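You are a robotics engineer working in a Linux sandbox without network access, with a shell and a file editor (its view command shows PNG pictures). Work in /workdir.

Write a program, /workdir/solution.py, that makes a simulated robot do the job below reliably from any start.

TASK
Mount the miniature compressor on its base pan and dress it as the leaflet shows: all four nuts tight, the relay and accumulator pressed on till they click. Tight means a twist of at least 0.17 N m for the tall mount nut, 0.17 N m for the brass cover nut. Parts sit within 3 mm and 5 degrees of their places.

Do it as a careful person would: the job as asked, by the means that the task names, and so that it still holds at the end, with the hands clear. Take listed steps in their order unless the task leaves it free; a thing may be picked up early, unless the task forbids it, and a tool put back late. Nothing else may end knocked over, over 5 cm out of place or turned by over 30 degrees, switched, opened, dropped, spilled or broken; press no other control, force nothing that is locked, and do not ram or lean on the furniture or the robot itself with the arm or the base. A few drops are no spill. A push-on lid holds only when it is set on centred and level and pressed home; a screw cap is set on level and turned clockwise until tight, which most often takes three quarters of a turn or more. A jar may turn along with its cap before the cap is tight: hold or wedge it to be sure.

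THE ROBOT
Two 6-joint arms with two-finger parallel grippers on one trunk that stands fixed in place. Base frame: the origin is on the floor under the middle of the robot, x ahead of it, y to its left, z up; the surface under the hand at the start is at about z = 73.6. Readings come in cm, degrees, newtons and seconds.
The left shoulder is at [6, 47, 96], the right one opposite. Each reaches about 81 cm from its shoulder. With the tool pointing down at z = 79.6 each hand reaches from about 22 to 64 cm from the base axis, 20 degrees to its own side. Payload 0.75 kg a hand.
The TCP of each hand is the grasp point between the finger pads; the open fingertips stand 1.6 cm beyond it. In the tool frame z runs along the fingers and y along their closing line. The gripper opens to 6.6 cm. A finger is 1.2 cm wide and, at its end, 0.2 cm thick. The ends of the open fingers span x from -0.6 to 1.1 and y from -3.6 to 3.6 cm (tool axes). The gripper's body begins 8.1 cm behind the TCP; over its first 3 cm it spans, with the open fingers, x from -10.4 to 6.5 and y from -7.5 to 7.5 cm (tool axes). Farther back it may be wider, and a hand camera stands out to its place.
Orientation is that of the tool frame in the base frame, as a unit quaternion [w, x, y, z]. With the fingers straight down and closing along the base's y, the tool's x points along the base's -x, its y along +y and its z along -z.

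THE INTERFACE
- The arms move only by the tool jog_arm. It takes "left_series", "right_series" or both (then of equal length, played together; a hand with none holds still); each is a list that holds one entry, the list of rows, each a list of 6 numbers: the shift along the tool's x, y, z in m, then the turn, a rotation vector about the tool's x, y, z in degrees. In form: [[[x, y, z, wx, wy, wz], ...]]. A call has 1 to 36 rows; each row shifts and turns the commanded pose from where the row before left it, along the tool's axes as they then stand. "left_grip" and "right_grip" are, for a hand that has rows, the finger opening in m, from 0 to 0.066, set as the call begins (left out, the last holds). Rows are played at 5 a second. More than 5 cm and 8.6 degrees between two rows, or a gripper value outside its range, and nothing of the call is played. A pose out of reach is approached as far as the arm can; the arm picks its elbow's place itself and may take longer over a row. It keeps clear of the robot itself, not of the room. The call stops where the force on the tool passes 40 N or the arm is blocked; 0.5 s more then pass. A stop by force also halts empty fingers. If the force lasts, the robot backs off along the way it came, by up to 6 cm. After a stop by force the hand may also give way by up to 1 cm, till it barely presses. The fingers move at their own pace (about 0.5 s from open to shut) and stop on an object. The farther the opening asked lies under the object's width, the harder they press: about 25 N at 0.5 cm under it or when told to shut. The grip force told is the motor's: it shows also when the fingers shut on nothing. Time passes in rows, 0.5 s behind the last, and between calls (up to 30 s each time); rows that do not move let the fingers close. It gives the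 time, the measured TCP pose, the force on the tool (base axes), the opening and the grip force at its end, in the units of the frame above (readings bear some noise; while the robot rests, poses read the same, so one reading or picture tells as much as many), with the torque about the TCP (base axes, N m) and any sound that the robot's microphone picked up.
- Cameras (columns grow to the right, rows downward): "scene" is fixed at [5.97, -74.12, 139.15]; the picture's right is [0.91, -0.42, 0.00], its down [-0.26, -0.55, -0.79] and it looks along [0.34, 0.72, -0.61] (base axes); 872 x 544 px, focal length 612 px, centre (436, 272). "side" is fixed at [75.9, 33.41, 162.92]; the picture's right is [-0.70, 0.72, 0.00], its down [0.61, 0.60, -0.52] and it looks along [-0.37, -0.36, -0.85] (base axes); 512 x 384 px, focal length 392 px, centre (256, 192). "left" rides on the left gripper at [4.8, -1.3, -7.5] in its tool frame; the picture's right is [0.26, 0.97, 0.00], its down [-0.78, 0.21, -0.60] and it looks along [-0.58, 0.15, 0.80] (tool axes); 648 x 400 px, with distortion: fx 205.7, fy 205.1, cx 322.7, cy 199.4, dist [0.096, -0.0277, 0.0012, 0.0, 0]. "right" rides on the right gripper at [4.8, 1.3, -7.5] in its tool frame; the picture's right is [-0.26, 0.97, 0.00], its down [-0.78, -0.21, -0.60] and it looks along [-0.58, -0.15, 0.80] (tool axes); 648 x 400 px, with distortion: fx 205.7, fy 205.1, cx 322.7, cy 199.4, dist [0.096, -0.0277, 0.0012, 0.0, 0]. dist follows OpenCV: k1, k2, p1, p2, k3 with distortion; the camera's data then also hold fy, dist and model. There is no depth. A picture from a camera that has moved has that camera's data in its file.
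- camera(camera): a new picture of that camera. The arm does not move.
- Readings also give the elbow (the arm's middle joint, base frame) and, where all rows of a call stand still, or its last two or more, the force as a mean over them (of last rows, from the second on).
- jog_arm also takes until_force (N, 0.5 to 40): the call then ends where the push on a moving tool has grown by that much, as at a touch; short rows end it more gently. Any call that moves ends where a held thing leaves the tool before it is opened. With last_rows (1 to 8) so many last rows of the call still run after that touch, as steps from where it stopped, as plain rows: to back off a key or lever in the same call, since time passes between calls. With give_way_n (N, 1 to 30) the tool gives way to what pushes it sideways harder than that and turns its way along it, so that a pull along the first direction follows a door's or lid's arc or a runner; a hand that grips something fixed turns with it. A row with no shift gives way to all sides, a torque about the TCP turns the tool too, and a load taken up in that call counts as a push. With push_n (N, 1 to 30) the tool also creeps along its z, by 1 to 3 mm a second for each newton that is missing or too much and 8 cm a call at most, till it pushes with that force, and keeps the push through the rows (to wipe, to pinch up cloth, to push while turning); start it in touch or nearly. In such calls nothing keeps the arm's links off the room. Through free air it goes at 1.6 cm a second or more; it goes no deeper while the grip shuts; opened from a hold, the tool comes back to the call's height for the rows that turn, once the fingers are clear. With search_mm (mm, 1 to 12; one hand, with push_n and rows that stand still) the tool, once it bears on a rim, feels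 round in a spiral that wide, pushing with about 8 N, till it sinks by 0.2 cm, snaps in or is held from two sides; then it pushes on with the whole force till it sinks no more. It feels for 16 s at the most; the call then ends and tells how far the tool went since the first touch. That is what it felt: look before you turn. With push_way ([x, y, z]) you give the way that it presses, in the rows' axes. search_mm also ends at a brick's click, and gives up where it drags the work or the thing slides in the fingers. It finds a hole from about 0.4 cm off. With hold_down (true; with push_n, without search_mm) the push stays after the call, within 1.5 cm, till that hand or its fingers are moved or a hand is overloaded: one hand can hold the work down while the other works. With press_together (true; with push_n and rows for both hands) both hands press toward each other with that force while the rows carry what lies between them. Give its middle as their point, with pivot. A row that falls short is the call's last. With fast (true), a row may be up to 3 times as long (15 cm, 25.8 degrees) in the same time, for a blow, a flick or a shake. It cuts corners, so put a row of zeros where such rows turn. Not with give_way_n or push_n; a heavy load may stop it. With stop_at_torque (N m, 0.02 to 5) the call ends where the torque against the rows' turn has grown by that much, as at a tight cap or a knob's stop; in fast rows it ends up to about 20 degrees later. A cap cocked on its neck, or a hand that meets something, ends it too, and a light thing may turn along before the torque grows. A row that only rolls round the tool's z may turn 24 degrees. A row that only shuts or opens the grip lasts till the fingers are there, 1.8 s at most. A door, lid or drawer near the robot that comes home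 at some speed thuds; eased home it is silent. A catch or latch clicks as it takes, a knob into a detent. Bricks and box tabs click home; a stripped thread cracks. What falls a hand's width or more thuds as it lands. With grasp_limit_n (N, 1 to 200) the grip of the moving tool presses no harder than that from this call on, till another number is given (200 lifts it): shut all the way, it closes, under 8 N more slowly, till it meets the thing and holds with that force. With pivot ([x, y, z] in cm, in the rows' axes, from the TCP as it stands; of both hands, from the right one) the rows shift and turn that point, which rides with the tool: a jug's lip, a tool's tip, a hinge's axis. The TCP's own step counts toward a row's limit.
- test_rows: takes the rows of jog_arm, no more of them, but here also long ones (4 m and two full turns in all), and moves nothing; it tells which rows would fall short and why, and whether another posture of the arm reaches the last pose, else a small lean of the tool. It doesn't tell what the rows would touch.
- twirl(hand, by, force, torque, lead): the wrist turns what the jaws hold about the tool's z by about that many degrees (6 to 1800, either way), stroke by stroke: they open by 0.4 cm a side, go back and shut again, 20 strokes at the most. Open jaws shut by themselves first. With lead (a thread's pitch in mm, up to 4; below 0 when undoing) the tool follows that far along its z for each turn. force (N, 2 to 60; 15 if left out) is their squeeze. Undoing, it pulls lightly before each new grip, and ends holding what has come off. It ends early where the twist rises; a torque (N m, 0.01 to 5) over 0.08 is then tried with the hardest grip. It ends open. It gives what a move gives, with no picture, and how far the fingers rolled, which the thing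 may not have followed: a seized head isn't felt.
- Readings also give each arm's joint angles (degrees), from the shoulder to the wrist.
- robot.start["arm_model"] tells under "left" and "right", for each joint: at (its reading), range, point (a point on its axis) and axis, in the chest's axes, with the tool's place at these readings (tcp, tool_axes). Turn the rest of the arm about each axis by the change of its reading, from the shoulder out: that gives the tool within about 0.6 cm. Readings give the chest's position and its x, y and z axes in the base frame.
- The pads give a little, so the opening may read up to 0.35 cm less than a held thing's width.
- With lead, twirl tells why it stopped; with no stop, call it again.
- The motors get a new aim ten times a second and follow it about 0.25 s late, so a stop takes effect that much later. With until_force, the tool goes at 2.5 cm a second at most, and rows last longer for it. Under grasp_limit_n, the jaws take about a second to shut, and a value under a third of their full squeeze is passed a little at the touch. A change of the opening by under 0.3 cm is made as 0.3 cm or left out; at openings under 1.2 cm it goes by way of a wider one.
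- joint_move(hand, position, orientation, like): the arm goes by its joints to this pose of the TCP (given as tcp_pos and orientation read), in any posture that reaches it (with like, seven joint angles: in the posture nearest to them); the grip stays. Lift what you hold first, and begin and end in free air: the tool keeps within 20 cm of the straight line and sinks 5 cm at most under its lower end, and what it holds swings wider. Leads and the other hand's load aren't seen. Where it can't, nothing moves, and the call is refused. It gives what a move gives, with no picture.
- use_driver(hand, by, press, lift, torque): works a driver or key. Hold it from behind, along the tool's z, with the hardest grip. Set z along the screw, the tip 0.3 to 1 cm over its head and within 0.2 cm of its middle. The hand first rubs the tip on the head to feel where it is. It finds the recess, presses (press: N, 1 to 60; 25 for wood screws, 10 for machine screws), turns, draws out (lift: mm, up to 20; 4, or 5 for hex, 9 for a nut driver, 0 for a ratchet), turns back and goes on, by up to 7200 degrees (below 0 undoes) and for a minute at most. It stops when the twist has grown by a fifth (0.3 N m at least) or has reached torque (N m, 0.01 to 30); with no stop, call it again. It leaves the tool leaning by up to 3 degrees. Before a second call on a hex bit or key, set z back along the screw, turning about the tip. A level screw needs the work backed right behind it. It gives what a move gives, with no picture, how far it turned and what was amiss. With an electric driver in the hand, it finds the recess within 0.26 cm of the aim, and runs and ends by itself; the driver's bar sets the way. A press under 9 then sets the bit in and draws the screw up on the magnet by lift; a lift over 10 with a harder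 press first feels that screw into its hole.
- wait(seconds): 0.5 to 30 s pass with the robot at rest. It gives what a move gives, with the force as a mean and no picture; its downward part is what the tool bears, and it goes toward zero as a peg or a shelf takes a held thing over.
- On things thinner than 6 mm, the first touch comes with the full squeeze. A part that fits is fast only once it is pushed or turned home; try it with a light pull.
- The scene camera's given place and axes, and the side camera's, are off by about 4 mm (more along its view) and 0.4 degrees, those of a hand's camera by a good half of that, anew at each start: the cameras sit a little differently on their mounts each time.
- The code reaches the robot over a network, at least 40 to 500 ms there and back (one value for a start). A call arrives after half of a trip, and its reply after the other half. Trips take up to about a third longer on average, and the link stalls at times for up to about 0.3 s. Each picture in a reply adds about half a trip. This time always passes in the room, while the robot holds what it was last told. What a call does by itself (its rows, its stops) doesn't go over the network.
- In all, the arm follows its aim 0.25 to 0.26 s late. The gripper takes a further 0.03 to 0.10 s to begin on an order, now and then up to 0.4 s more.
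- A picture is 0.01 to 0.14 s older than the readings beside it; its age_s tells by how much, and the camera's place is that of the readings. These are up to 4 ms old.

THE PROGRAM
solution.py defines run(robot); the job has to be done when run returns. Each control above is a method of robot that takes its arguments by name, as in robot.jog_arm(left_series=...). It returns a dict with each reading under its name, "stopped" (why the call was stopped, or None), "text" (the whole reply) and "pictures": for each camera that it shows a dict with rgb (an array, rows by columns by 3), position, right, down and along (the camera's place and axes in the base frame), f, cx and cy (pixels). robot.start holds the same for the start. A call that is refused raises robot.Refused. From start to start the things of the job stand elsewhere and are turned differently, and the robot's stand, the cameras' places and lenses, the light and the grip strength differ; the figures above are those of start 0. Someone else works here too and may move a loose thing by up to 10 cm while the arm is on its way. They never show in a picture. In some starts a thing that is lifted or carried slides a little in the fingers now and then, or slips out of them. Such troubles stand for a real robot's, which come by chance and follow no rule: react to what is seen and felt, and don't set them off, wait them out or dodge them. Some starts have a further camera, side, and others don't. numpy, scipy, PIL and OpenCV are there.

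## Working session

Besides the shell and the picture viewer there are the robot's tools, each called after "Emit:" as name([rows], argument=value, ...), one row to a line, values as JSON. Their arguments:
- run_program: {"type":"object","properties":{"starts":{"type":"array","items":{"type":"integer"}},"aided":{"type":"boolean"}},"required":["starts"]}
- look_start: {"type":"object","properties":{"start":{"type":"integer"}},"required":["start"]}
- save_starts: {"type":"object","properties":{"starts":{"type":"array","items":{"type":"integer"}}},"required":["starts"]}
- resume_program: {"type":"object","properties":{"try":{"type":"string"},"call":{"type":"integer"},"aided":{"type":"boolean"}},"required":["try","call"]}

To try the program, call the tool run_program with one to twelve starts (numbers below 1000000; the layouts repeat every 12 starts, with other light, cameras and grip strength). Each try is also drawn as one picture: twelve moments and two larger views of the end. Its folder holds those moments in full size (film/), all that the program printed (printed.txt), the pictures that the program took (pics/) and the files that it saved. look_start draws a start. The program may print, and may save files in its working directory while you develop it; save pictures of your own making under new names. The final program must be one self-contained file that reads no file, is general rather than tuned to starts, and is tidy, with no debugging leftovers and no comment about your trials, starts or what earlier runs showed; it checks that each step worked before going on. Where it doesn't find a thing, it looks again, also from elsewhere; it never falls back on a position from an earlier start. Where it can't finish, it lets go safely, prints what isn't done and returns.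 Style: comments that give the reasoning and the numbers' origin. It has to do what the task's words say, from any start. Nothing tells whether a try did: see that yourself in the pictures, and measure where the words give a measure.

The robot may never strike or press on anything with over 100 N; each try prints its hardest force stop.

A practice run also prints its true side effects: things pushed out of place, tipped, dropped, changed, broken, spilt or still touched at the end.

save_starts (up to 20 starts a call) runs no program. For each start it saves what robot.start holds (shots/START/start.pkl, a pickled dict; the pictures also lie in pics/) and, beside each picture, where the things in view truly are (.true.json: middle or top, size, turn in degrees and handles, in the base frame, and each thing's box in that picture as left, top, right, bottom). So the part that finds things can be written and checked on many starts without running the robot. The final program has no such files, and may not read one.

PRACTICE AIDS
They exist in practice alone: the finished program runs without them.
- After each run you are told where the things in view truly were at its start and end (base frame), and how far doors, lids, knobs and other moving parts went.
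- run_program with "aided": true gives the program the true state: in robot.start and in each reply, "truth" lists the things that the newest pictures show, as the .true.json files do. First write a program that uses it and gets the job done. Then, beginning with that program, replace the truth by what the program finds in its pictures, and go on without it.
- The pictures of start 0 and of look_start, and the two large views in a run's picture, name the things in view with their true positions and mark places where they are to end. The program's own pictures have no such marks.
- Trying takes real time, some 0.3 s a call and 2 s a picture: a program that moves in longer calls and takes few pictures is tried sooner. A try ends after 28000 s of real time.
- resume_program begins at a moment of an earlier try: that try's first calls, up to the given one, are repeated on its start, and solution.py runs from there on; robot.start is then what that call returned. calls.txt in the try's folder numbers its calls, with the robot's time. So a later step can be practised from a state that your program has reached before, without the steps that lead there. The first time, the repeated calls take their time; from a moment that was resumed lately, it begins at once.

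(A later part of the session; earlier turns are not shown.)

Emit:
run_program(starts=[7,9,0,1], aided=true)

```text
start 7: the program ran to its end; ended at 2306 s after 985 calls; force stops 0; side effects: none; picture: runs/026_start7/film.png
truly, at the start (base frame, cm): miniature compressor middle [41.6, -39.4, 81.3], turned -96.0 degrees; black rubber mount middle [42.7, 4.0, 76.4], turned 0.0 degrees; red rubber bush middle [50.5, 14.3, 76.3], turned -109.0 degrees; black rubber mount middle [48.6, 23.5, 76.0], turned -47.0 degrees; red rubber bush middle [43.5, 18.9, 76.3], turned 150.0 degrees; black rubber mount middle [35.4, 6.4, 76.0], turned -133.0 degrees; red rubber bush middle [56.0, 2.6, 76.3], turned -103.0 degrees; overload protector middle [22.6, -36.1, 75.6], turned 17.0 degrees; round terminal cover middle [22.8, -44.9, 76.6], turned 163.0 degrees; tall mount nut middle [59.7, 16.0, 76.8], turned -11.0 degrees; tall mount nut middle [40.4, 13.7, 76.8], turned -144.0 degrees; tall mount nut middle [67.7, 13.4, 76.8], turned -30.0 degrees; suction accumulator middle [26.8, -16.0, 76.1], turned 177.0 degrees; blue start relay middle [47.8, 5.7, 76.5], turned 105.0 degrees; brass cover nut middle [31.4, -7.6, 75.4], turned 174.0 degrees; beige kit board middle [46.0, -14.2, 75.7], turned -104.0 degrees
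truly, at the end (base frame, cm): miniature compressor middle [49.7, -15.7, 84.3], turned -108.0 degrees; black rubber mount middle [55.2, -17.4, 77.6], turned -64.0 degrees; red rubber bush middle [46.8, -8.2, 79.6], turned 129.0 degrees; black rubber mount middle [43.1, -20.2, 77.6], turned 160.0 degrees; red rubber bush middle [43.1, -20.1, 79.6], turned 105.0 degrees; black rubber mount middle [46.8, -8.2, 77.6], turned 130.0 degrees; red rubber bush middle [55.3, -17.4, 79.6], turned 140.0 degrees; overload protector middle [22.6, -36.1, 75.6], turned 17.0 degrees; round terminal cover middle [22.7, -44.9, 76.6], turned 163.0 degrees; tall mount nut middle [36.4, -4.5, 76.8], turned -41.0 degrees; tall mount nut middle [55.2, -17.4, 82.2], turned 51.0 degrees; tall mount nut middle [67.7, 13.5, 76.8], turned -30.0 degrees; suction accumulator middle [26.8, -16.0, 76.1], turned 177.0 degrees; blue start relay middle [47.8, 5.7, 76.5], turned 105.0 degrees; brass cover nut middle [31.4, -7.6, 75.4], turned 174.0 degrees; folded work shirt middle [34.7, -70.5, 77.5], turned -103.0 degrees
GAVE UP 9 the pan is not where it was

start 9: the program ran to its end; ended at 1127 s after 479 calls; force stops 1, the hardest at 49 N; side effects: none; picture: runs/026_start9/film.png
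truly, at the start (base frame, cm): miniature compressor middle [50.7, -22.5, 81.5], turned 97.0 degrees; black rubber mount middle [28.0, 20.8, 76.6], turned 111.0 degrees; red rubber bush middle [30.7, 14.3, 76.5], turned 41.0 degrees; black rubber mount middle [24.0, 36.5, 76.3], turned 179.0 degrees; red rubber bush middle [47.0, 37.1, 76.5], turned 11.0 degrees; black rubber mount middle [29.5, 32.9, 76.6], turned -90.0 degrees; red rubber bush middle [44.6, 28.8, 76.5], turned -155.0 degrees; overload protector middle [39.1, -14.2, 76.7], turned -145.0 degrees; round terminal cover middle [38.5, -29.9, 77.2], turned -161.0 degrees; tall mount nut middle [51.8, 32.3, 77.0], turned 178.0 degrees; tall mount nut middle [52.6, 20.7, 77.0], turned 29.0 degrees; tall mount nut middle [49.9, 26.8, 77.0], turned 9.0 degrees; suction accumulator middle [33.0, -20.5, 77.3], turned 85.0 degrees; blue start relay middle [34.6, 18.0, 76.7], turned 139.0 degrees; brass cover nut middle [29.8, -0.6, 76.5], turned -137.0 degrees; beige kit board middle [43.2, 2.3, 75.9], turned -82.0 degrees
truly, at the end (base frame, cm): miniature compressor middle [50.6, -22.6, 81.5], turned 97.0 degrees; black rubber mount middle [43.7, -3.3, 77.8], turned 24.0 degrees; red rubber bush middle [30.6, 14.2, 76.5], turned 41.0 degrees; black rubber mount middle [22.6, 35.4, 76.2], turned -174.0 degrees; red rubber bush middle [46.8, 37.0, 76.5], turned 11.0 degrees; black rubber mount middle [32.2, 1.5, 77.8], turned -83.0 degrees; red rubber bush middle [44.4, 28.7, 76.5], turned -155.0 degrees; overload protector middle [39.2, -24.2, 76.7], turned -151.0 degrees; round terminal cover middle [38.4, -30.0, 77.2], turned -161.0 degrees; tall mount nut middle [51.7, 32.2, 77.0], turned 178.0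 degrees; tall mount nut middle [52.5, 20.7, 77.0], turned 29.0 degrees; tall mount nut middle [49.8, 26.7, 77.0], turned 9.0 degrees; suction accumulator middle [32.9, -20.5, 77.3], turned 95.0 degrees; blue start relay middle [34.5, 17.9, 76.7], turned 139.0 degrees; brass cover nut middle [48.0, -30.4, 76.5], turned -168.0 degrees; folded work shirt middle [54.3, -54.1, 77.7], turned -80.0 degrees
GAVE UP 4 the left hand was stopped on its way

start 0: the program ran to its end; ended at 2165 s after 1038 calls; force stops 0; side effects: none; picture: runs/026_start0/film.png
truly, at the start (base frame, cm): miniature compressor middle [51.1, -28.5, 80.3], turned -88.0 degrees; black rubber mount middle [30.2, 25.6, 75.4], turned -34.0 degrees; red rubber bush middle [43.9, 14.4, 75.3], turned 11.0 degrees; black rubber mount middle [58.2, 29.5, 75.4], turned -3.0 degrees; red rubber bush middle [49.7, 14.7, 75.3], turned 34.0 degrees; black rubber mount middle [52.3, 26.2, 75.4], turned -98.0 degrees; red rubber bush middle [30.9, 3.9, 75.3], turned -71.0 degrees; overload protector middle [42.5, -41.7, 74.4], turned -10.0 degrees; round terminal cover middle [32.5, -15.8, 76.0], turned -72.0 degrees; tall mount nut middle [36.7, 18.6, 75.8], turned -179.0 degrees; tall mount nut middle [41.9, 33.1, 74.9], turned 16.0 degrees; tall mount nut middle [60.7, 22.0, 74.8], turned -89.0 degrees; suction accumulator middle [34.0, -39.7, 76.1], turned 59.0 degrees; blue start relay middle [58.1, 14.9, 75.5], turned -127.0 degrees; brass cover nut middle [29.5, -26.8, 74.7], turned 106.0 degrees; beige kit board middle [45.0, -4.2, 74.7], turned -88.0 degrees
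truly, at the end (base frame, cm): 
GAVE UP 9 no way to bring the tall nut to its place

start 1: the program ran to its end; ended at 4261 s after 2038 calls; force stops 1, the hardest at 368 N; side effects: upper bush on the floor; picture: runs/026_start1/film.png
truly, at the start (base frame, cm): miniature compressor middle [66.5, -24.5, 80.7], turned -79.0 degrees; black rubber mount middle [56.8, 25.2, 75.8], turned -173.0 degrees; red rubber bush middle [39.7, 26.7, 75.7], turned 148.0 degrees; black rubber mount middle [57.5, 16.5, 75.8], turned 96.0 degrees; red rubber bush middle [48.1, 33.0, 75.7], turned -131.0 degrees; black rubber mount middle [63.8, 18.4, 75.8], turned -166.0 degrees; red rubber bush middle [65.3, 24.5, 75.7], turned 41.0 degrees; overload protector middle [43.1, -25.0, 75.0], turned 82.0 degrees; round terminal cover middle [50.4, -35.8, 76.4], turned 159.0 degrees; tall mount nut middle [53.4, 35.7, 75.3], turned -14.0 degrees; tall mount nut middle [64.1, 32.9, 76.2], turned -28.0 degrees; tall mount nut middle [49.4, 20.8, 76.2], turned 90.0 degrees; suction accumulator middle [44.8, -7.0, 76.5], turned 0.0 degrees; blue start relay middle [36.8, 16.2, 75.0], turned 117.0 degrees; brass cover nut middle [41.8, -15.6, 74.8], turned -165.0 degrees; beige kit board middle [56.7, -1.5, 75.1], turned -79.0 degrees
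truly, at the end (base frame, cm): miniature compressor middle [42.2, 10.5, 83.7], turned -100.0 degrees; black rubber mount middle [38.4, 17.5, 77.0], turned -162.0 degrees; red rubber bush middle [36.2, 43.5, 74.8], turned 159.0 degrees; black rubber mount middle [48.0, 9.4, 77.0], turned 132.0 degrees; red rubber bush middle [69.1, 47.7, 1.2], turned -157.0 degrees; black rubber mount middle [36.3, 5.2, 77.0], turned 102.0 degrees; red rubber bush middle [65.1, 24.7, 75.7], turned 40.0 degrees; overload protector middle [43.1, -25.0, 75.0], turned 82.0 degrees; round terminal cover middle [50.2, -35.6, 76.4], turned 159.0 degrees; tall mount nut middle [54.3, 36.0, 75.3], turned -37.0 degrees; tall mount nut middle [63.9, 33.1, 76.2], turned -28.0 degrees; tall mount nut middle [44.1, 27.3, 76.2], turned -31.0 degrees; suction accumulator middle [54.0, -28.0, 76.5], turned 146.0 degrees; blue start relay middle [38.5, 28.9, 75.9], turned -76.0 degrees; brass cover nut middle [41.8, -15.6, 74.8], turned -165.0 degrees; short return bend middle [61.8, 54.2, 76.7], turned -79.0 degrees
GAVE UP 6 no place from which to look
```

```bash
cd /workdir; for s in 7 9 0 1; do echo == $s; ./lg 026_start$s | awk '/^# /{n=$2} /TROUBLE|^PAN|WORKPL|DRAW|^board|^pan|MOUNTED|REFUSED/{print n, $0} /^# .*(stopped|heard)/ && !/search_mm/{print}' | cut -c1-200; done
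```

```text
== 7
46 board 76.28 [ 46.44 -14.69 75.41] -14.61 [ 0.16 -0.18 57. ] 0.51 0.51 0.51
46 pan [3.93 1.57 0.03] -14.60 0.52 0.25 0.29 0.26
46 WORKPLACE [3.93 1.57 0.03] ['rubber mount']
100 MOUNTED rubber mount [ 56.28 -17.19 77.59] TRUE [55.9, -16.6, 77.6] y-61 t0
133 MOUNTED rubber mount [47.41 -8.42 77.6 ] TRUE [47.0, -7.9, 77.6] y133 t0
201 MOUNTED rubber mount [ 44.26 -20.49 77.59] TRUE [43.9, -20.1, 77.6] y163 t0
244 MOUNTED compressor [ 49.32 -15.36 78.6 ] TRUE [49.0, -14.9, 84.0] y-105 t0
317 MOUNTED red bush [ 56.28 -17.19 79.59] TRUE [55.9, -16.7, 79.6] y151 t0
388 MOUNTED red bush [47.41 -8.42 79.6 ] TRUE [47.0, -7.9, 79.6] y132 t0
457 MOUNTED red bush [ 44.26 -20.49 79.59] TRUE [43.9, -20.1, 79.6] y106 t0
526 TROUBLE the tall nut does not take the thread
# 583 j r 14 {'grasp_limit_n': 7, 'stop_at_torque': 0.08} 1314.00 [56.47, -18.53, 84.07] F [-3.1, -2.0, 3.7] w 1.57 0.70 stopped in row 5 (right hand): the torque grew by the amount asked; the command
599 TROUBLE the tall nut does not get tight
747 TROUBLE the pan is not where it was
808 TROUBLE the pan is not where it was
870 TROUBLE the pan is not where it was
985 TROUBLE the pan is not where it was
== 9
46 board 76.14 [43.08 2.27 75.45] 8.22 [ 0.33 0.1 57. ] 0.53 0.53 0.53
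46 pan [ 3.9 1.45 -0.02] 8.12 0.49 0.22 0.29 0.25
46 WORKPLACE [-7. -4. 0.] ['brass nut', 'protector']
100 DRAW 1.02 right [-9.35 -3. 2.05] [-0.01 -0. -1. ] [-10. -6.97 0.08]
172 PAN [-6.78 -3.96 0.07] [ 0.03 -0.09 -0.05] 1.45
224 MOUNTED rubber mount [43.46 -3.37 77.66] TRUE [43.7, -3.3, 77.8] y24 t0
272 MOUNTED rubber mount [31.99 1.53 77.72] TRUE [32.2, 1.5, 77.8] y-83 t0
# 320 j l 36 813.90 [27.83, 35.21, 77.5] F [-0.7, 2.1, 8.7] w 4.48 0.10 stopped in row 17 (left hand): the force on the tool passed its limit at 49 N (the readings are from after the stop); the comman
322 TROUBLE the rubber mount is not in the fingers
389 TROUBLE the rubber mount is not where it was
416 TROUBLE the rubber mount is not where it was
443 TROUBLE the rubber mount is not where it was
# 471 j l 36 {'left_grip': 0.066} 1117.60 [25.43, 47.57, 172.13] F [-0.5, 0.2, 2.5] w 6.58 0.10 stopped in row 7 (left hand): the arm was blocked; the commanded pose is now the measured one left hand 
471 TROUBLE the left hand was stopped on its way
# 477 j l 36 {'left_grip': 0.066} 1124.40 [30.55, 47.91, 169.63] F [0.9, 1.1, 0.8] w 6.58 0.10 stopped in row 6 (left hand): the arm was blocked; the commanded pose is now the measured one left hand o
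477 TROUBLE the left hand was stopped on its way
== 0
46 board 75.03 [44.42 -4.1 74.34] 2.05 [ 0.36 -0.07 57. ] 0.52 0.52 0.52
46 pan [3.9 1.52 0. ] 2.05 0.47 0.21 0.26 0.25
46 WORKPLACE [-3. -2. 0.] ['red bush', 'cover']
99 DRAW 0.79 right [-9.35 -3. 2.05] [-0.01 0. -1. ] [-6.77 -3.76 0.03]
170 PAN [-2.74 -2.34 0.04] [-0.06 -0.09 0.01] 1.71
230 MOUNTED rubber mount [48.13 -8.24 76.44] TRUE [48.8, -8.5, 76.6] y135 t0
269 MOUNTED rubber mount [37.31 -2.04 76.49] TRUE [38.0, -2.1, 76.6] y-166 t0
314 MOUNTED rubber mount [ 37.36 -14.51 76.46] TRUE [38.0, -14.7, 76.6] y-105 t0
373 MOUNTED compressor [40.7 -8.58 77.51] TRUE [41.3, -8.7, 83.0] y-91 t0
439 MOUNTED red bush [47.9 -8.61 78.51] TRUE [48.6, -8.7, 78.6] y91 t0
486 MOUNTED red bush [37.13 -2.25 78.46] TRUE [37.9, -2.4, 78.6] y2 t0
563 MOUNTED red bush [ 37.08 -14.79 78.54] TRUE [37.8, -14.8, 78.6] y-46 t0
796 TROUBLE the tall nut is not in the fingers
829 TROUBLE the tall nut is not in the fingers
1012 TROUBLE the tall nut is not in the fingers
1020 TROUBLE no way to bring the tall nut to its place
1028 TROUBLE no way to bring the tall nut to its place
1036 TROUBLE no way to bring the tall nut to its place
== 1
46 board 74.44 [56.82 -1.84 74.28] 10.66 [ 0.68 -0.2 57. ] 0.47 0.47 0.47
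46 pan [ 3.89 1.54 -0.02] 10.59 0.50 0.17 0.26 0.22
46 WORKPLACE [-8. 16. 0.] ['red bush', 'relay', 'accumulator', 'rubber mount', 'rubber mount', 'rubber mount', 'tall nut']
236 DRAW 4.90 right [-4.6 4.74 3. ] [ 0.35 0.53 -0.77] [-14.36 12. 0.24]
# 256 j r 5 511.80 [54.3, 4.14, 78.77] F [-1.0, -1.7, 6.0] w 0.76 25.20 stopped in row 5 (right hand): the arm was blocked; the commanded pose is now the measured one | stops so far: 1 | stopped in ro
305 PAN [3.55 1.68 0. ] [-0.12 0.12 0.01] -17.08
305 DRAW 4.95 right [-4.6 4.74 3. ] [ 0.35 0.53 -0.77] [-14. 11.93 0.2 ]
# 323 j r 5 651.10 [54.32, 4.17, 78.81] F [2.3, 2.7, 0.4] w 0.76 25.30 stopped in row 5 (right hand): the arm was blocked; the commanded pose is now the measured one | stops so far: 2 | stopped in row
372 PAN [3.56 1.69 0.03] [-0.23 0.18 -0.14] -17.10
372 DRAW 4.95 right [-4.6 4.74 3. ] [ 0.35 0.53 -0.77] [-14.02 11.9 0.18]
# 390 j r 5 790.30 [54.28, 4.15, 78.8] F [1.3, 2.3, 0.3] w 0.76 25.20 stopped in row 5 (right hand): the arm was blocked; the commanded pose is now the measured one | stops so far: 3 | stopped in row 
439 PAN [3.52 1.69 0.03] [-0.25 0.24 -0.05] -17.07
439 DRAW 4.97 right [-4.6 4.74 3. ] [ 0.35 0.53 -0.77] [-13.98 11.91 0.18]
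# 458 j r 5 930.90 [54.07, 4.2, 78.68] F [1.3, 3.3, 0.2] w 0.76 24.70 stopped in row 5 (right hand): the arm was blocked; the commanded pose is now the measured one | stops so far: 4 | stopped in row 
507 PAN [3.31 1.76 0.02] [-0.25 0.26 -0.1 ] -16.88
507 TROUBLE the pan could not be drawn into reach
507 WORKPLACE [-8. 16. 0.] []
507 DRAW 5.00 right [-4.6 4.74 3. ] [ 0.35 0.53 -0.77] [-13.77 11.87 0.19]
# 527 j r 5 1072.70 [53.99, 4.25, 78.72] F [2.7, 3.0, 1.8] w 0.76 24.90 stopped in row 5 (right hand): the arm was blocked; the commanded pose is now the measured one | stops so far: 5 | stopped in ro
576 PAN [3.25 1.84 0.02] [-0.26 0.24 -0.11] -16.78
576 DRAW 4.99 right [-4.6 4.74 3. ] [ 0.35 0.53 -0.77] [-13.69 11.81 0.18]
# 597 j r 5 1214.70 [53.64, 4.4, 78.87] F [1.0, 1.9, 0.3] w 0.76 24.80 stopped in row 5 (right hand): the arm was blocked; the commanded pose is now the measured one | stops so far: 6 | stopped in row
646 PAN [2.92 2.04 0.02] [-0.27 0.26 -0.15] -16.42
646 DRAW 5.02 right [-4.6 4.74 3. ] [ 0.35 0.53 -0.77] [-13.33 11.67 0.18]
# 666 j r 5 1357.10 [53.43, 4.56, 78.68] F [1.0, 2.6, -0.2] w 0.76 25.10 stopped in row 5 (right hand): the arm was blocked; the commanded pose is now the measured one | stops so far: 7 | stopped in r
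715 PAN [2.71 2.21 0.02] [-0.23 0.25 -0.51] -16.18
715 DRAW 5.03 right [-4.6 4.74 3. ] [ 0.36 0.53 -0.77] [-13.12 11.51 0.18]
# 736 j r 5 1504.60 [52.53, 5.32, 78.67] F [-0.7, 2.8, -0.6] w 0.76 25.10 stopped in row 5 (right hand): the arm was blocked; the commanded pose is now the measured one | stops so far: 8 | stopped in 
785 PAN [1.96 3.12 0.02] [-0.21 0.16 -0.64] -15.01
785 TROUBLE the pan could not be drawn into reach
785 WORKPLACE [-8. 16. 0.] []
785 DRAW 4.76 left [-4.6 4.74 3. ] [-0.04 -0.34 -0.94] [-12.22 10.74 0.17]
863 pan [-10.38 14.88 0.07] -6.13 0.55 0.25 0.28 0.28
863 PAN [-10.38 14.88 0.07] [ 0.03 -0.08 -16.79] 0.87
920 TROUBLE the rubber mount does not sit in the fingers as it should
991 TROUBLE the rubber mount is not in the fingers
1056 TROUBLE the rubber mount is not where it was
1167 TROUBLE the rubber mount does not sit in the fingers as it should
1284 TROUBLE the rubber mount does not sit in the fingers as it should
1378 MOUNTED rubber mount [50.13 9.03 76.57] TRUE [50.0, 9.3, 77.0] y131 t0
1416 MOUNTED rubber mount [39.94 16.21 76.71] TRUE [39.7, 16.5, 77.0] y-157 t0
1668 TROUBLE no loose rubber mount was found
1931 MOUNTED rubber mount [38.81 3.78 76.68] TRUE [38.7, 4.0, 77.0] y99 t0
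1985 MOUNTED compressor [42.94 9.65 77.58] TRUE [42.9, 10.1, 83.4] y-95 t0
# 2034 j l 4 {'left_grip': 0.032} 4252.30 [50.0, 10.36, 83.86] F [1.4, -0.9, -1.0] w 5.81 0.20 stopped in row 3 (left hand): the force on the tool passed its limit at 368 N (the readings are from afte
# 2035 j l 4 4253.70 [50.73, 9.5, 84.81] F [-5.9, 4.1, 0.7] w 5.81 0.10 | heard: thud | stops so far: 9, the hardest at 368 N
2035 TROUBLE no place from which to look
2035 TROUBLE no place from which to look
2035 TROUBLE no place from which to look
2035 TROUBLE no place from which to look
2035 TROUBLE no place from which to look
2035 TROUBLE no place from which to look
```

```bash
cd /workdir && for s in 7 9 0 1; do echo == $s $(ls runs/026_start$s/pics/*.png | wc -l) pics; ls -l --time-style=full-iso runs/026_start$s/ck_* runs/026_start$s/log.txt | sort -k7 | awk '{print substr($7,1,8), $9}' | sed 's/runs.*\///' | tr '\n' ' '; echo; grep CHECKP runs/026_start$s/log.txt | tail -1; done; ./lg 026_start7 0 100 | cut -c1-170 | tail -n +46
```

```text
== 7 298 pics
01:18:23 ck_46.pkl 01:20:14 ck_101.pkl 01:21:41 ck_134.pkl 01:23:52 ck_202.pkl 01:25:31 ck_245.pkl 01:28:16 ck_318.pkl 01:30:38 ck_389.pkl 01:33:16 ck_458.pkl 01:57:42 log.txt 
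CHECKPOINT 9 458 cpu 56.91
== 9 141 pics
01:18:12 ck_46.pkl 01:22:32 ck_172.pkl 01:24:12 ck_225.pkl 01:25:39 ck_273.pkl 01:33:15 log.txt 
CHECKPOINT 4 273 cpu 31.86
== 0 302 pics
01:18:22 ck_46.pkl 01:22:34 ck_170.pkl 01:24:31 ck_231.pkl 01:25:44 ck_270.pkl 01:27:15 ck_315.pkl 01:29:21 ck_374.pkl 01:31:40 ck_440.pkl 01:33:01 ck_487.pkl 01:35:29 ck_564.pkl 01:50:00 log.txt 
CHECKPOINT 9 564 cpu 68.42
== 1 660 pics
01:18:04 ck_46.pkl 01:41:58 ck_863.pkl 02:03:10 ck_1379.pkl 02:04:45 ck_1417.pkl 02:19:46 ck_1932.pkl 02:22:22 ck_1986.pkl 02:24:29 log.txt 
CHECKPOINT 6 1986 cpu 110.20
found cover [-15.13 -35.5 1.09] 9.74 12.25 0.47 2 tried 45 0.27
found protector [-17.34 -26.8 0.19] 1.34 6.72 0.40 2 tried 39 0.49
CHECKPOINT 1 46 cpu 32.52
WORKPLACE [3.93 1.57 0.03] ['rubber mount']
CHECKPOINT 2 46 cpu 32.53
# 47 j l 21 141.40 [42.92, 7.6, 79.7] F [-2.6, 2.8, 2.1] w 6.61 0.10 
# 49 j l 11 144.80 [39.15, 3.3, 82.05] F [0.0, 0.5, -3.8] w 6.61 0.00 
# 51 j l 21 150.10 [41.02, 5.7, 80.93] F [-4.0, 5.8, -0.6] w 6.61 0.00 
# 53 j l 8 152.90 [44.92, 7.54, 82.63] F [-6.3, 6.5, 0.4] w 6.61 0.00 
INSPECT rubber mount [43.2 3.64 76.41] [-0.02 0.01 0.01] 0.29 0.77 111.83 snap1 TRUE [42.7, 4.0, 76.4] y0 t0
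LEG rubber mount [43.2 3.64 76.41] right [-0.34 0. -0.94] goal [ 56.27 -17.18 77.51] [ 0. -0. 1.] cpu 33.21
# 55 j l 24 159.40 [33.52, 51.78, 109.56] F [4.0, 0.9, 2.4] w 6.61 0.00 
# 56 j r 16 163.40 [46.05, -21.09, 88.78] F [-1.2, 0.1, 1.1] w 6.61 0.00 
# 58 j r 13 167.10 [50.0, -18.25, 90.93] F [-5.0, -4.3, -0.1] w 6.61 0.00 
# 60 j r 27 173.60 [48.14, -11.71, 91.02] F [-3.6, -3.9, -1.0] w 6.61 0.00 
# 62 j r 15 177.80 [44.5, -14.55, 90.25] F [4.8, 4.0, -0.3] w 6.61 0.10 
 refit pan [ 0.02 -0. 0.07] [-0.06 -0.07 -0.05] 0.72 690 snap2
# 64 j r 4 {'right_grip': 0.044} 180.00 [44.5, -14.54, 90.24] F [4.2, 2.4, -1.1] w 4.40 0.10 
# 65 j r 14 183.60 [42.74, 2.85, 81.67] F [-4.1, -5.9, 1.6] w 4.40 0.00 
 refit rubber mount [0. 0.02 0. ] [ 0. -0. -0.] 0.81 69 snap3
# 67 j r 5 185.70 [42.72, 3.41, 79.99] F [-3.9, -5.7, 1.8] w 4.40 0.10 
# 68 j r 7 187.80 [42.83, 3.86, 77.87] F [-5.2, -6.1, 0.7] w 4.40 0.10 
 take miss [0.04 0.03 0.11]
# 69 j r 4 {'grasp_limit_n': 8, 'right_grip': 0.0} 190.40 [42.89, 4.0, 77.77] F [-2.3, -4.0, 3.9] w 2.88 6.80 
# 70 j r 7 192.60 [42.8, 4.03, 79.54] F [3.1, 3.9, -3.5] w 2.88 7.20 
 refit rubber mount [ 0.04 -0.03 -0.1 ] [-0.2 0.52 0.08] 0.64 59 snap4
 hold False [43.27 3.84 78.09] 0.63 TRUE [42.8, 4.0, 78.1] y-1 t0
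# 72 j r 19 197.50 [55.84, -16.95, 85.5] F [7.4, 3.9, -1.5] w 2.88 6.60 
 refit rubber mount [ 0.03 0. -0.07] [ 0.03 0.33 -0.01] 0.64 60 snap5
 hold False [ 56.19 -17.29 84.15] 0.36 TRUE [55.7, -16.9, 84.2] y-61 t1
 refit pan [0.01 0. 0. ] [-0. -0. 0.04] 0.68 63 snap6
# 74 j r 6 199.90 [55.89, -16.89, 83.95] F [0.2, 0.7, 1.4] w 2.88 7.40 
# 75 j r 1 200.80 [55.88, -16.9, 83.84] F [-0.7, -1.0, 1.2] w 2.88 6.90 
# 76 j r 1 201.80 [55.87, -16.9, 83.77] F [-3.6, -1.7, 1.3] w 2.88 7.20 
# 77 j r 1 202.70 [56.03, -16.84, 83.81] F [0.1, -0.2, 1.3] w 2.88 6.20 
# 78 j r 1 203.70 [55.94, -16.91, 83.79] F [-3.6, -1.5, 0.5] w 2.88 6.90 
# 79 j r 1 204.70 [55.92, -16.9, 83.75] F [0.0, -0.2, 0.5] w 2.88 6.80 
# 80 j r 1 205.60 [55.9, -16.89, 83.7] F [-2.6, -1.3, 0.9] w 2.88 6.70 
# 81 j r 1 206.60 [55.9, -16.89, 83.7] F [-1.6, -1.3, 1.6] w 2.88 6.90 
# 82 j r 1 207.50 [56.04, -16.81, 83.73] F [-1.6, -0.2, 1.4] w 2.88 6.70 
# 83 j r 1 208.50 [55.94, -16.76, 83.62] F [1.7, 1.5, 0.9] w 2.88 6.80 
# 84 j r 1 209.50 [55.77, -16.91, 83.55] F [-3.8, -2.3, 0.9] w 2.88 7.10 
 above [-0.17 -0.08 4.59] TRUE [55.6, -16.8, 82.2] y-61 t1
# 85 j r 3 210.90 [56.05, -16.61, 83.2] F [-1.7, -0.2, 0.6] w 2.88 6.80 
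 lower 4.19 [0.12 0.24 4.24] [-1.7 -0.2 0.6]
# 86 j r 3 212.20 [55.92, -16.71, 82.72] F [-0.8, -1.0, 1.4] w 2.88 6.30 
 lower 3.79 [-0.02 0.14 3.76] [-0.8 -1. 1.4]
# 87 j r 3 213.60 [55.97, -16.79, 82.45] F [0.4, 0.9, 1.6] w 2.91 7.70 
 lower 3.39 [0.04 0.05 3.49] [0.4 0.9 1.6]
# 88 j r 3 214.90 [56.02, -16.8, 82.11] F [0.7, 0.4, 1.7] w 2.94 9.00 
 lower 2.99 [0.09 0.05 3.15] [0.7 0.4 1.7]
# 89 j r 3 216.30 [56.03, -16.83, 81.53] F [-0.3, -0.5, 0.8] w 2.94 8.20 
 lower 2.59 [0.09 0.02 2.57] [-0.3 -0.5 0.8]
# 90 j r 3 217.60 [56.03, -16.83, 81.18] F [-0.1, -1.3, 2.7] w 2.94 7.60 
 lower 2.19 [0.09 0.02 2.22] [-0.1 -1.3 2.7]
# 91 j r 3 219.00 [56.02, -16.82, 80.8] F [-0.6, -0.6, 1.8] w 2.94 8.30 
 lower 1.79 [0.07 0.03 1.84] [-0.6 -0.6 1.8]
# 92 j r 3 220.30 [56.04, -16.83, 80.45] F [0.7, -0.1, 1.6] w 2.94 8.50 
 lower 1.39 [0.09 0.03 1.49] [ 0.7 -0.1 1.6]
# 93 j r 3 221.70 [56.02, -16.8, 80.08] F [0.5, -0.4, 1.9] w 2.94 8.50 
 lower 0.99 [0.07 0.06 1.12] [ 0.5 -0.4 1.9]
# 94 j r 3 223.10 [56.03, -16.82, 79.57] F [-1.7, -1.4, 2.2] w 2.94 8.50 
 lower 0.59 [0.08 0.04 0.61] [-1.7 -1.4 2.2]
# 95 j r 3 224.40 [56.02, -16.84, 79.21] F [-1.0, -0.1, 1.6] w 2.94 8.30 
 lower 0.19 [0.06 0.02 0.25] [-1. -0.1 1.6]
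# 96 j r 3 225.80 [56.03, -16.82, 78.87] F [-2.5, -0.7, 3.0] w 2.94 8.50 
 lower -0.21 [ 0.08 0.05 -0.09] [-2.5 -0.7 3. ]
# 97 j r 3 227.10 [56.07, -16.79, 78.84] F [-3.8, -3.3, 8.1] w 2.94 9.00 
 lower -0.61 [ 0.13 0.07 -0.12] [-3.8 -3.3 8.1]
 lowered [ 0.13 0.07 -0.12] [-3.8 -3.3 8.1] TRUE [55.9, -16.7, 77.6] y-61 t0
# 98 j r 4 228.70 [56.09, -16.74, 78.9] F [-2.2, -1.3, -0.4] w 2.94 8.10 
# 99 j r 4 {'right_grip': 0.039} 230.40 [56.11, -16.75, 78.9] F [1.9, 0.0, -0.5] w 4.03 0.00 
# 100 j r 9 233.00 [55.27, -17.15, 82.67] F [5.8, 3.2, -3.0] w 4.03 0.20 
 refit rubber mount [0.01 0.07 0.01] [-0.16 -0.12 0. ] 0.68 42 snap7
MOUNTED rubber mount [ 56.28 -17.19 77.59] TRUE [55.9, -16.6, 77.6] y-61 t0
CHECKPOINT 3 101 cpu 33.69
```

```bash
cd /workdir && python3 - <<'EOF'
import os,glob,numpy as np
fs=sorted(glob.glob('runs/026_start1/pics/*.png'),key=os.path.getmtime); t=np.array([os.path.getmtime(f) for f in fs]); print(np.diff(t)[:40].round(1)); print(np.diff(t)[-60:].round(1))
EOF
for s in 7 9 0 1; do ./lg 026_start$s | grep -E 'above|lowered|searched' | cut -c1-120; done; ./lg 026_start7 505 600 | grep -v 'lower \|refit\|^# [0-9]* j . 1 [0-9]' | cut -c1-170
```

```text
[0. 0. 0. 0. 0. 0. 0. 0. 0. 0. 0. 0. 0. 0. 0. 0. 0. 0. 0. 0. 0. 0. 0. 0.
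 0. 0. 0. 0. 0. 0. 0. 0. 0. 0. 0. 0. 0. 0. 0. 0.]
[0. 0. 0. 0. 0. 0. 0. 0. 0. 0. 0. 0. 0. 0. 0. 0. 0. 0. 0. 0. 0. 0. 0. 0.
 0. 0. 0. 0. 0. 0. 0. 0. 0. 0. 0. 0. 0. 0. 0. 0. 0. 0. 0. 0. 0. 0. 0. 0.
 0. 0. 0. 0. 0. 0. 0. 0. 0. 0. 0. 0.]
 above [-0.17 -0.08 4.59] TRUE [55.6, -16.8, 82.2] y-61 t1
 lowered [ 0.13 0.07 -0.12] [-3.8 -3.3 8.1] TRUE [55.9, -16.7, 77.6] y-61 t0
 above [ 0.01 -0.04 4.83] TRUE [47.0, -8.1, 82.4] y134 t1
 lowered [0.12 0.17 3.36] [-1.8 -0.8 5.8] TRUE [47.1, -7.9, 80.9] y134 t1
 searched [ 0.25 0.29 -0.34] [-2.9 -2.1 7.4] TRUE [47.0, -7.9, 77.6] y133 t0
 above [-0.02 -0.02 4.81] TRUE [43.9, -20.1, 82.4] y162 t1
 lowered [-0.01 -0. -0.06] [-2.1 -1.8 9.2] TRUE [43.9, -20.1, 77.6] y163 t0
 above [-0.04 0.04 2.87] TRUE [49.0, -14.9, 86.9] y-105 t0
 lowered [ 0.01 0.07 -0.05] [-0.7 -0.9 10.3] TRUE [49.0, -14.9, 84.0] y-105 t0
 above [-0.07 -0.02 2.68] TRUE [55.9, -16.7, 82.2] y145 t0
 lowered [ 0.1 0.01 -0.39] [5.2 3.4 8.3] TRUE [56.0, -16.7, 79.6] y151 t0
 above [ 0.02 -0.06 2.86] TRUE [47.0, -8.0, 82.5] y132 t1
 lowered [ 0.04 0.02 -0.06] [-0.8 -0.7 7.5] TRUE [47.0, -7.9, 79.6] y132 t0
 above [0.03 0. 2.71] TRUE [43.8, -20.1, 82.4] y106 t1
 lowered [ 0.13 0.05 -0.13] [-3.2 -3.9 10.2] TRUE [43.9, -20.1, 79.6] y106 t0
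 above [0.05 0.01 1.25] TRUE [56.0, -16.7, 82.9] y-28 t0
 lowered [0.03 0.05 0.57] [3.7 2.2 8.6] TRUE [56.0, -16.7, 82.3] y-28 t0
 searched [0.18 0.09 0.45] [ 4.9 3.6 10.3] TRUE [56.0, -16.7, 82.3] y-26 t0
 above [ 0.04 -0.02 1.2 ] TRUE [56.1, -16.7, 83.1] y-35 t0
 lowered [-0.01 0.06 0.45] [-0.3 0.2 9.4] TRUE [56.0, -16.7, 82.3] y-44 t0
 searched [0.08 0.13 0.31] [-0.4 0.1 3.2] TRUE [56.0, -16.7, 82.3] y-45 t0
 above [-0.01 -0.01 4.75] TRUE [43.6, -3.3, 82.5] y30 t1
 lowered [ 0.2 -0.24 -0.35] [-4.7 5.4 7.3] TRUE [43.7, -3.4, 77.8] y24 t0
 above [0.07 0.11 4.8 ] TRUE [32.2, 1.6, 82.7] y-77 t0
 lowered [ 0.08 -0.01 -0.42] [-0.3 1.2 6. ] TRUE [32.2, 1.5, 77.8] y-83 t0
 above [-0.02 0.01 4.9 ] TRUE [48.7, -8.4, 81.5] y139 t0
 lowered [ 0.07 -0.1 -0.38] [-5. 7.2 5.4] TRUE [48.8, -8.5, 76.6] y135 t0
 above [0.03 0.01 4.9 ] TRUE [38.0, -2.1, 81.6] y-170 t0
 lowered [ 0.03 -0.01 -0.11] [-3. 4.1 6.1] TRUE [38.0, -2.1, 76.6] y-166 t0
 above [-0.03 0.04 4.93] TRUE [37.8, -14.5, 81.6] y-96 t0
 lowered [ 0.11 -0.19 -0.34] [-6.4 13.1 7.9] TRUE [38.0, -14.7, 76.6] y-105 t0
 above [0.03 0.04 2.68] TRUE [41.7, -8.4, 85.7] y-91 t0
 lowered [ 0.04 0.14 -0.07] [-2. -1.5 12.2] TRUE [41.7, -8.3, 83.0] y-90 t0
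 above [ 0.05 -0.03 2.94] TRUE [48.6, -8.8, 81.5] y84 t0
 lowered [0.15 0. 0.47] [-4.9 -5. 6.7] TRUE [48.6, -8.7, 79.2] y84 t8
 searched [ 0.21 -0.02 -0.27] [6.7 4.7 3.4] TRUE [48.6, -8.7, 78.7] y83 t3
 above [-0.01 -0.01 2.57] TRUE [37.7, -2.3, 81.3] y2 t1
 lowered [ 0.08 -0.1 -0.13] [-1.7 2.7 7.2] TRUE [37.8, -2.4, 78.6] y2 t0
 above [-0.04 0.02 2.83] TRUE [37.6, -14.8, 81.3] y-46 t0
 lowered [ 0.1 0.06 -0. ] [-1.5 -2.5 9.1] TRUE [37.7, -14.9, 78.6] y-46 t0
 above [-0.9 0.43 3.55] TRUE [48.5, 9.7, 80.8] y-153 t58
 lowered [-0.64 -0.01 0. ] [-6.5 6.1 10.8] TRUE [48.5, 9.5, 77.5] y-125 t90
 above [-0.91 0.08 3.56] TRUE [48.6, 9.9, 80.8] y94 t118
 lowered [-0.65 -0.1 0.21] [-5.6 5.1 6.8] TRUE [48.6, 10.1, 77.6] y49 t92
 above [-0.89 0.12 3.5 ] TRUE [48.5, 9.9, 80.8] y28 t58
 lowered [-0.8 0.04 0.46] [-5.5 4.7 7. ] TRUE [48.5, 9.9, 77.7] y47 t80
 searched [-0.82 0.04 -0.03] [-4.5 4.7 10.2] TRUE [48.2, 10.1, 77.6] y55 t89
 above [-0.01 0. 4.71] TRUE [49.8, 9.4, 81.8] y134 t0
 lowered [ 0.19 -0.14 -0.15] [-4.9 3.1 8.3] TRUE [50.0, 9.3, 77.0] y131 t0
 above [-0.01 -0.01 4.78] TRUE [39.6, 16.5, 81.9] y-160 t1
 lowered [ 0.03 0.01 -0.2 ] [0.6 0.3 7.8] TRUE [39.7, 16.5, 77.0] y-157 t0
 above [-0.02 0.01 4.84] TRUE [38.6, 4.1, 81.9] y99 t0
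 lowered [ 0.12 -0.04 -0.1 ] [-0.3 1.6 7.8] TRUE [38.7, 4.0, 77.0] y99 t0
 above [0.1 0.08 3.06] TRUE [43.0, 10.1, 86.5] y-93 t1
 lowered [0.07 0.19 0. ] [-8.3 -7.7 12.6] TRUE [42.9, 10.1, 83.4] y-95 t0
 above [ 0. -0. 2.82] TRUE [49.9, 9.3, 81.9] y-94 t1
 lowered [ 0.14 -0. -0.64] [-5.6 5.1 4.5] TRUE [50.0, 9.3, 79.0] y-94 t0
# 506 j r 3 1111.30 [36.39, -4.32, 78.74] F [-2.2, -4.2, 1.4] w 3.89 0.00 
 take miss [ 0.06 -0.03 0.06]
# 507 j r 4 {'grasp_limit_n': 200, 'right_grip': 0.0} 1113.10 [36.4, -4.22, 78.75] F [0.5, 0.0, 1.0] w 2.38 33.10 
# 508 j r 7 1115.20 [36.42, -4.15, 80.58] F [2.0, 3.0, -3.2] w 2.38 33.00 
 hold False [36.83 -4.39 78.7 ] 0.27 TRUE [36.4, -4.1, 78.6] y-151 t0
# 510 j r 36 1123.90 [54.82, -17.45, 87.04] F [10.7, 6.2, -0.2] w 2.38 33.00 
# 511 j r 3 1125.20 [55.77, -16.83, 85.54] F [6.3, 3.1, -1.0] w 2.38 33.20 
 hold False [ 56.14 -17.26 83.6 ] 0.99 TRUE [55.8, -16.8, 83.6] y-28 t1
# 513 j r 4 1127.20 [55.98, -16.79, 84.96] F [10.7, 5.9, -1.3] w 2.38 33.00 
# 515 j r 3 1129.50 [55.75, -16.85, 84.55] F [1.4, 0.7, -1.4] w 2.38 32.80 
# 516 j r 3 1130.80 [55.97, -16.71, 85.18] F [0.1, 0.2, -1.1] w 2.38 33.00 
# 517 j r 4 1132.60 [55.69, -16.91, 84.62] F [-0.9, -0.1, 0.0] w 2.38 32.70 
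 above [0.05 0.01 1.25] TRUE [56.0, -16.7, 82.9] y-28 t0
# 519 j r 3 1134.90 [55.92, -16.79, 84.39] F [-8.0, -3.6, -0.9] w 2.38 33.10 
# 520 j r 3 1136.20 [55.88, -16.78, 84.2] F [3.7, 2.2, 8.6] w 2.38 33.10 
 lowered [0.03 0.05 0.57] [3.7 2.2 8.6] TRUE [56.0, -16.7, 82.3] y-28 t0
# 521 j r 2 {'push_n': 9, 'search_mm': 2.5, 'push_way': [-0.002, 0.004, 0.999]} 1153.20 [55.89, -16.81, 84.06] F [4.9, 3.6, 10.3] w 2.41 33.20 | the right tool went since
 searched [0.18 0.09 0.45] [ 4.9 3.6 10.3] TRUE [56.0, -16.7, 82.3] y-26 t0
# 522 j r 4 1154.70 [56.15, -16.54, 84.61] F [-6.1, -4.5, -0.9] w 2.38 32.70 
# 523 j r 26 1160.70 [56.19, -16.39, 84.65] F [-6.5, -4.6, -0.5] w 2.38 32.90 
 turned [0.25 0.45 1.02] [-6.5 -4.6 -0.5] [ 0.09 -0.14 0.02] TRUE [56.3, -16.3, 82.8] y25 t1
# 524 j r 4 1162.20 [56.6, -15.89, 86.14] F [-2.2, -1.6, -1.9] w 2.38 33.60 
 pulled [0.44 0.52 1.5 ] [-2.2 -1.6 -1.9] TRUE [56.7, -15.7, 84.3] y25 t2
# 525 j r 5 1164.00 [56.37, -15.99, 86.11] F [9.6, 5.6, -0.8] w 2.38 33.00 
 pulled [0.19 0.42 1.47] [ 9.6 5.6 -0.8] TRUE [56.5, -15.9, 84.3] y25 t2
# 526 j r 4 1165.50 [56.28, -16.14, 86.28] F [10.8, 6.5, -2.0] w 2.38 33.10 
 pulled [0.1 0.26 1.64] [10.8 6.5 -2. ] TRUE [56.4, -16.0, 84.5] y25 t1
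TROUBLE the tall nut does not take the thread
# 527 joint_move r 0 1166.60 [56.25, -16.53, 85.95] F [4.1, 2.6, -2.1] w 2.38 33.10 
# 528 j r 25 1172.40 [47.49, -33.19, 80.56] F [5.3, 1.4, -3.3] w 2.38 32.60 
# 529 j r 5 1174.20 [47.62, -33.18, 79.35] F [-3.6, -0.8, -0.4] w 2.38 33.60 
# 530 j r 3 1175.50 [47.6, -33.38, 78.88] F [-2.9, -0.8, 0.4] w 2.38 33.60 
# 531 j r 3 1176.90 [47.8, -33.19, 78.58] F [-1.8, -0.1, 2.6] w 2.38 32.60 
# 532 j r 3 1178.20 [47.83, -33.19, 78.56] F [-2.3, -0.5, 7.9] w 2.38 32.80 
 set down -0.04
# 533 j r 4 1179.80 [47.84, -33.19, 78.56] F [3.1, 1.5, 2.8] w 2.38 33.00 
# 534 j r 4 {'right_grip': 0.039} 1182.40 [47.8, -33.2, 78.57] F [-2.1, -0.3, -0.6] w 3.89 0.10 
# 535 j r 9 1184.90 [47.85, -33.24, 82.66] F [0.9, 1.0, -3.0] w 3.89 0.00 
# 536 j r 8 1187.30 [50.36, -35.91, 82.27] F [-5.0, -1.2, 0.9] w 3.89 0.00 
# 537 j r 4 {'right_grip': 0.066} 1189.50 [50.36, -35.91, 82.27] F [-1.4, -0.6, -0.7] w 6.58 0.10 
# 539 j r 14 1193.40 [50.55, -30.65, 82.27] F [-4.4, -2.0, 0.3] w 6.58 0.00 
# 541 j r 15 1197.50 [45.14, -30.47, 82.41] F [4.4, 2.6, -2.1] w 6.58 0.20 
# 543 j r 36 1205.80 [44.98, -35.39, 82.44] F [5.0, 2.1, -1.8] w 6.58 0.10 
# 544 j r 4 1207.40 [45.01, -35.78, 82.42] F [4.6, 3.3, -1.7] w 6.58 0.00 
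INSPECT tall nut [ 48. -33.55 76.56] [ 0.01 0.04 -0.05] 0.71 0.55 51.28 snap64 TRUE [47.8, -33.1, 76.8] y169 t0
LEG tall nut [ 48. -33.55 76.56] right [ 0. 0. -1.] goal [ 56.28 -17.19 81.69] [ 0. -0. 1.] cpu 59.94
# 546 j r 19 1213.00 [42.79, -14.41, 87.04] F [0.2, 0.4, 1.7] w 6.58 0.00 
# 548 j r 17 1217.50 [43.97, -20.41, 85.96] F [3.7, 2.4, -1.2] w 6.58 0.10 
# 550 j r 19 1222.50 [49.82, -19.79, 88.12] F [-3.9, -3.0, 0.6] w 6.58 0.10 
# 552 j r 36 1230.80 [49.08, -11.23, 95.3] F [-6.1, -4.7, -1.6] w 6.58 0.00 
# 553 j r 11 1233.80 [48.41, -10.78, 87.88] F [3.3, 2.8, 2.0] w 6.58 0.20 
# 555 j r 4 {'right_grip': 0.039} 1236.00 [48.48, -10.8, 87.88] F [3.2, 2.9, 0.2] w 3.89 0.10 
# 556 j r 31 1243.00 [47.75, -33.13, 82.66] F [0.2, 0.8, 2.2] w 3.89 0.20 
# 558 j r 5 1245.10 [47.85, -33.13, 80.73] F [-0.1, 0.1, 2.1] w 3.89 0.20 
# 559 j r 7 1247.30 [47.93, -33.11, 78.56] F [0.7, 0.0, 1.7] w 3.89 0.00 
 take miss [-0.03 0.06 0.13]
# 560 j r 4 {'grasp_limit_n': 200, 'right_grip': 0.0} 1249.00 [47.91, -33.12, 78.51] F [-1.1, 0.2, 2.7] w 2.41 32.60 
# 561 j r 6 1251.00 [48.05, -33.14, 80.61] F [0.1, 0.5, -3.6] w 2.41 32.80 
 hold False [ 48.28 -33.59 78.65] 0.34 TRUE [47.9, -33.1, 78.9] y170 t0
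# 563 j r 27 1257.60 [56.06, -16.83, 86.82] F [-7.8, -5.1, -0.7] w 2.38 33.00 
 hold False [ 56.4 -17.19 84.85] 0.65 TRUE [56.2, -16.8, 85.0] y-35 t0
# 565 j r 6 1259.90 [55.98, -16.83, 84.89] F [0.6, -0.1, 0.3] w 2.38 32.60 
 above [ 0.04 -0.02 1.2 ] TRUE [56.1, -16.7, 83.1] y-35 t0
# 566 j r 3 1261.30 [55.92, -16.85, 84.29] F [0.7, 0.8, 1.1] w 2.38 32.80 
# 567 j r 3 1262.60 [55.93, -16.75, 84.14] F [-0.3, 0.2, 9.4] w 2.32 33.10 
 lowered [-0.01 0.06 0.45] [-0.3 0.2 9.4] TRUE [56.0, -16.7, 82.3] y-44 t0
# 568 j r 2 {'push_n': 9, 'search_mm': 2.5, 'push_way': [-0.004, -0.005, 0.999]} 1279.60 [55.88, -16.8, 83.99] F [-0.4, 0.1, 3.2] w 2.32 33.10 | the right tool went since
 searched [0.08 0.13 0.31] [-0.4 0.1 3.2] TRUE [56.0, -16.7, 82.3] y-45 t0
# 569 j r 4 1281.20 [55.92, -16.76, 84.0] F [-3.3, -2.5, 2.2] w 2.32 32.80 
# 570 j r 26 1287.10 [55.9, -16.76, 83.87] F [-4.4, -3.6, 3.8] w 2.32 32.80 
 turned [-0.15 -0.05 0.18] [-4.4 -3.6 3.8] [ 0.21 -0.06 0.02] TRUE [56.0, -16.7, 82.2] y6 t0
# 571 j r 4 1288.70 [55.77, -16.9, 83.88] F [7.2, 2.9, -1.8] w 2.32 33.00 
 pulled [-0.15 -0.15 0. ] [ 7.2 2.9 -1.8] TRUE [55.8, -16.8, 82.2] y6 t0
# 572 j r 6 1290.70 [55.68, -17.0, 83.89] F [5.7, 2.0, -3.4] w 2.32 32.50 
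 pulled [-0.25 -0.25 0.01] [ 5.7 2. -3.4] TRUE [55.7, -16.9, 82.2] y6 t0
# 573 j r 7 1292.90 [55.55, -17.03, 84.06] F [-9.7, -6.7, -14.5] w 2.32 33.10 
 pulled [-0.39 -0.29 0.18] [ -9.7 -6.7 -14.5] TRUE [55.6, -17.0, 82.3] y6 t0
# 574 j r 4 1294.40 [55.57, -17.1, 83.91] F [-4.3, -3.1, -3.5] w 2.32 33.10 
# 575 j r 17 {'right_grip': 0.032} 1299.20 [55.24, -17.02, 83.55] F [5.6, 1.9, 0.3] w 3.22 0.10 
# 576 j r 5 1300.90 [55.42, -16.84, 83.0] F [6.5, 4.0, -1.5] w 3.22 0.00 
# 577 j r 5 1302.70 [55.66, -16.69, 83.41] F [9.7, 6.5, -0.3] w 3.22 0.10 
# 578 j r 4 1304.20 [55.69, -16.69, 83.69] F [10.9, 6.6, -1.5] w 3.22 0.10 
# 579 j r 4 1305.80 [56.07, -16.62, 84.59] F [3.6, 2.8, -0.7] w 3.22 0.10 
# 580 j r 4 1307.30 [55.86, -16.76, 83.83] F [1.5, 0.5, -2.2] w 3.22 0.10 
# 581 j r 4 1308.90 [55.87, -16.77, 84.07] F [-4.4, -3.4, -0.5] w 3.22 0.00 
 stroke 0 [-0.04 -0. 0.04] [-4.4 -3.4 -0.5] TRUE [55.6, -17.0, 82.2] y13 t0
# 582 j r 6 {'grasp_limit_n': 7, 'right_grip': 0.0} 1311.50 [56.08, -17.0, 84.09] F [8.1, 4.4, 3.3] w 2.32 7.30 
# 583 j r 14 {'grasp_limit_n': 7, 'stop_at_torque': 0.08} 1314.00 [56.47, -18.53, 84.07] F [-3.1, -2.0, 3.7] w 1.57 0.70 stopped in row 5 (right hand): the torque grew by
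 ran -76.67 [0.02 0. 0. ] 1.57 stopped in row 5 (right hand): the torque grew by the amount asked; the commanded pose is now the measured one
# 584 j r 7 {'right_grip': 0.032} 1316.70 [57.08, -18.8, 84.06] F [10.1, 4.3, -3.4] w 3.28 1.80 
# 595 j r 4 1327.80 [56.04, -16.81, 84.13] F [-3.6, -6.5, -2.0] w 3.28 1.00 
 stroke 1 [ 0.13 -0.04 0.2 ] [-3.6 -6.5 -2. ] TRUE [55.2, -17.4, 82.2] y36 t0
# 596 j r 6 {'grasp_limit_n': 200, 'right_grip': 0.0} 1330.00 [56.44, -17.4, 84.19] F [-3.4, -6.6, 0.8] w 1.65 33.00 
# 597 j r 4 1331.50 [56.45, -17.41, 84.19] F [-10.0, -8.9, -4.5] w 1.65 32.40 
# 598 j r 4 {'right_grip': 0.032} 1333.30 [56.28, -16.67, 84.14] F [7.6, 1.7, 2.2] w 3.28 1.20 
# 599 j r 8 1335.60 [55.54, -14.88, 87.78] F [6.0, 3.9, -1.9] w 3.25 0.00 
TROUBLE the tall nut does not get tight
# 600 joint_move r 0 1336.70 [55.8, -15.01, 88.52] F [10.3, 7.5, -0.1] w 3.25 0.00 
```

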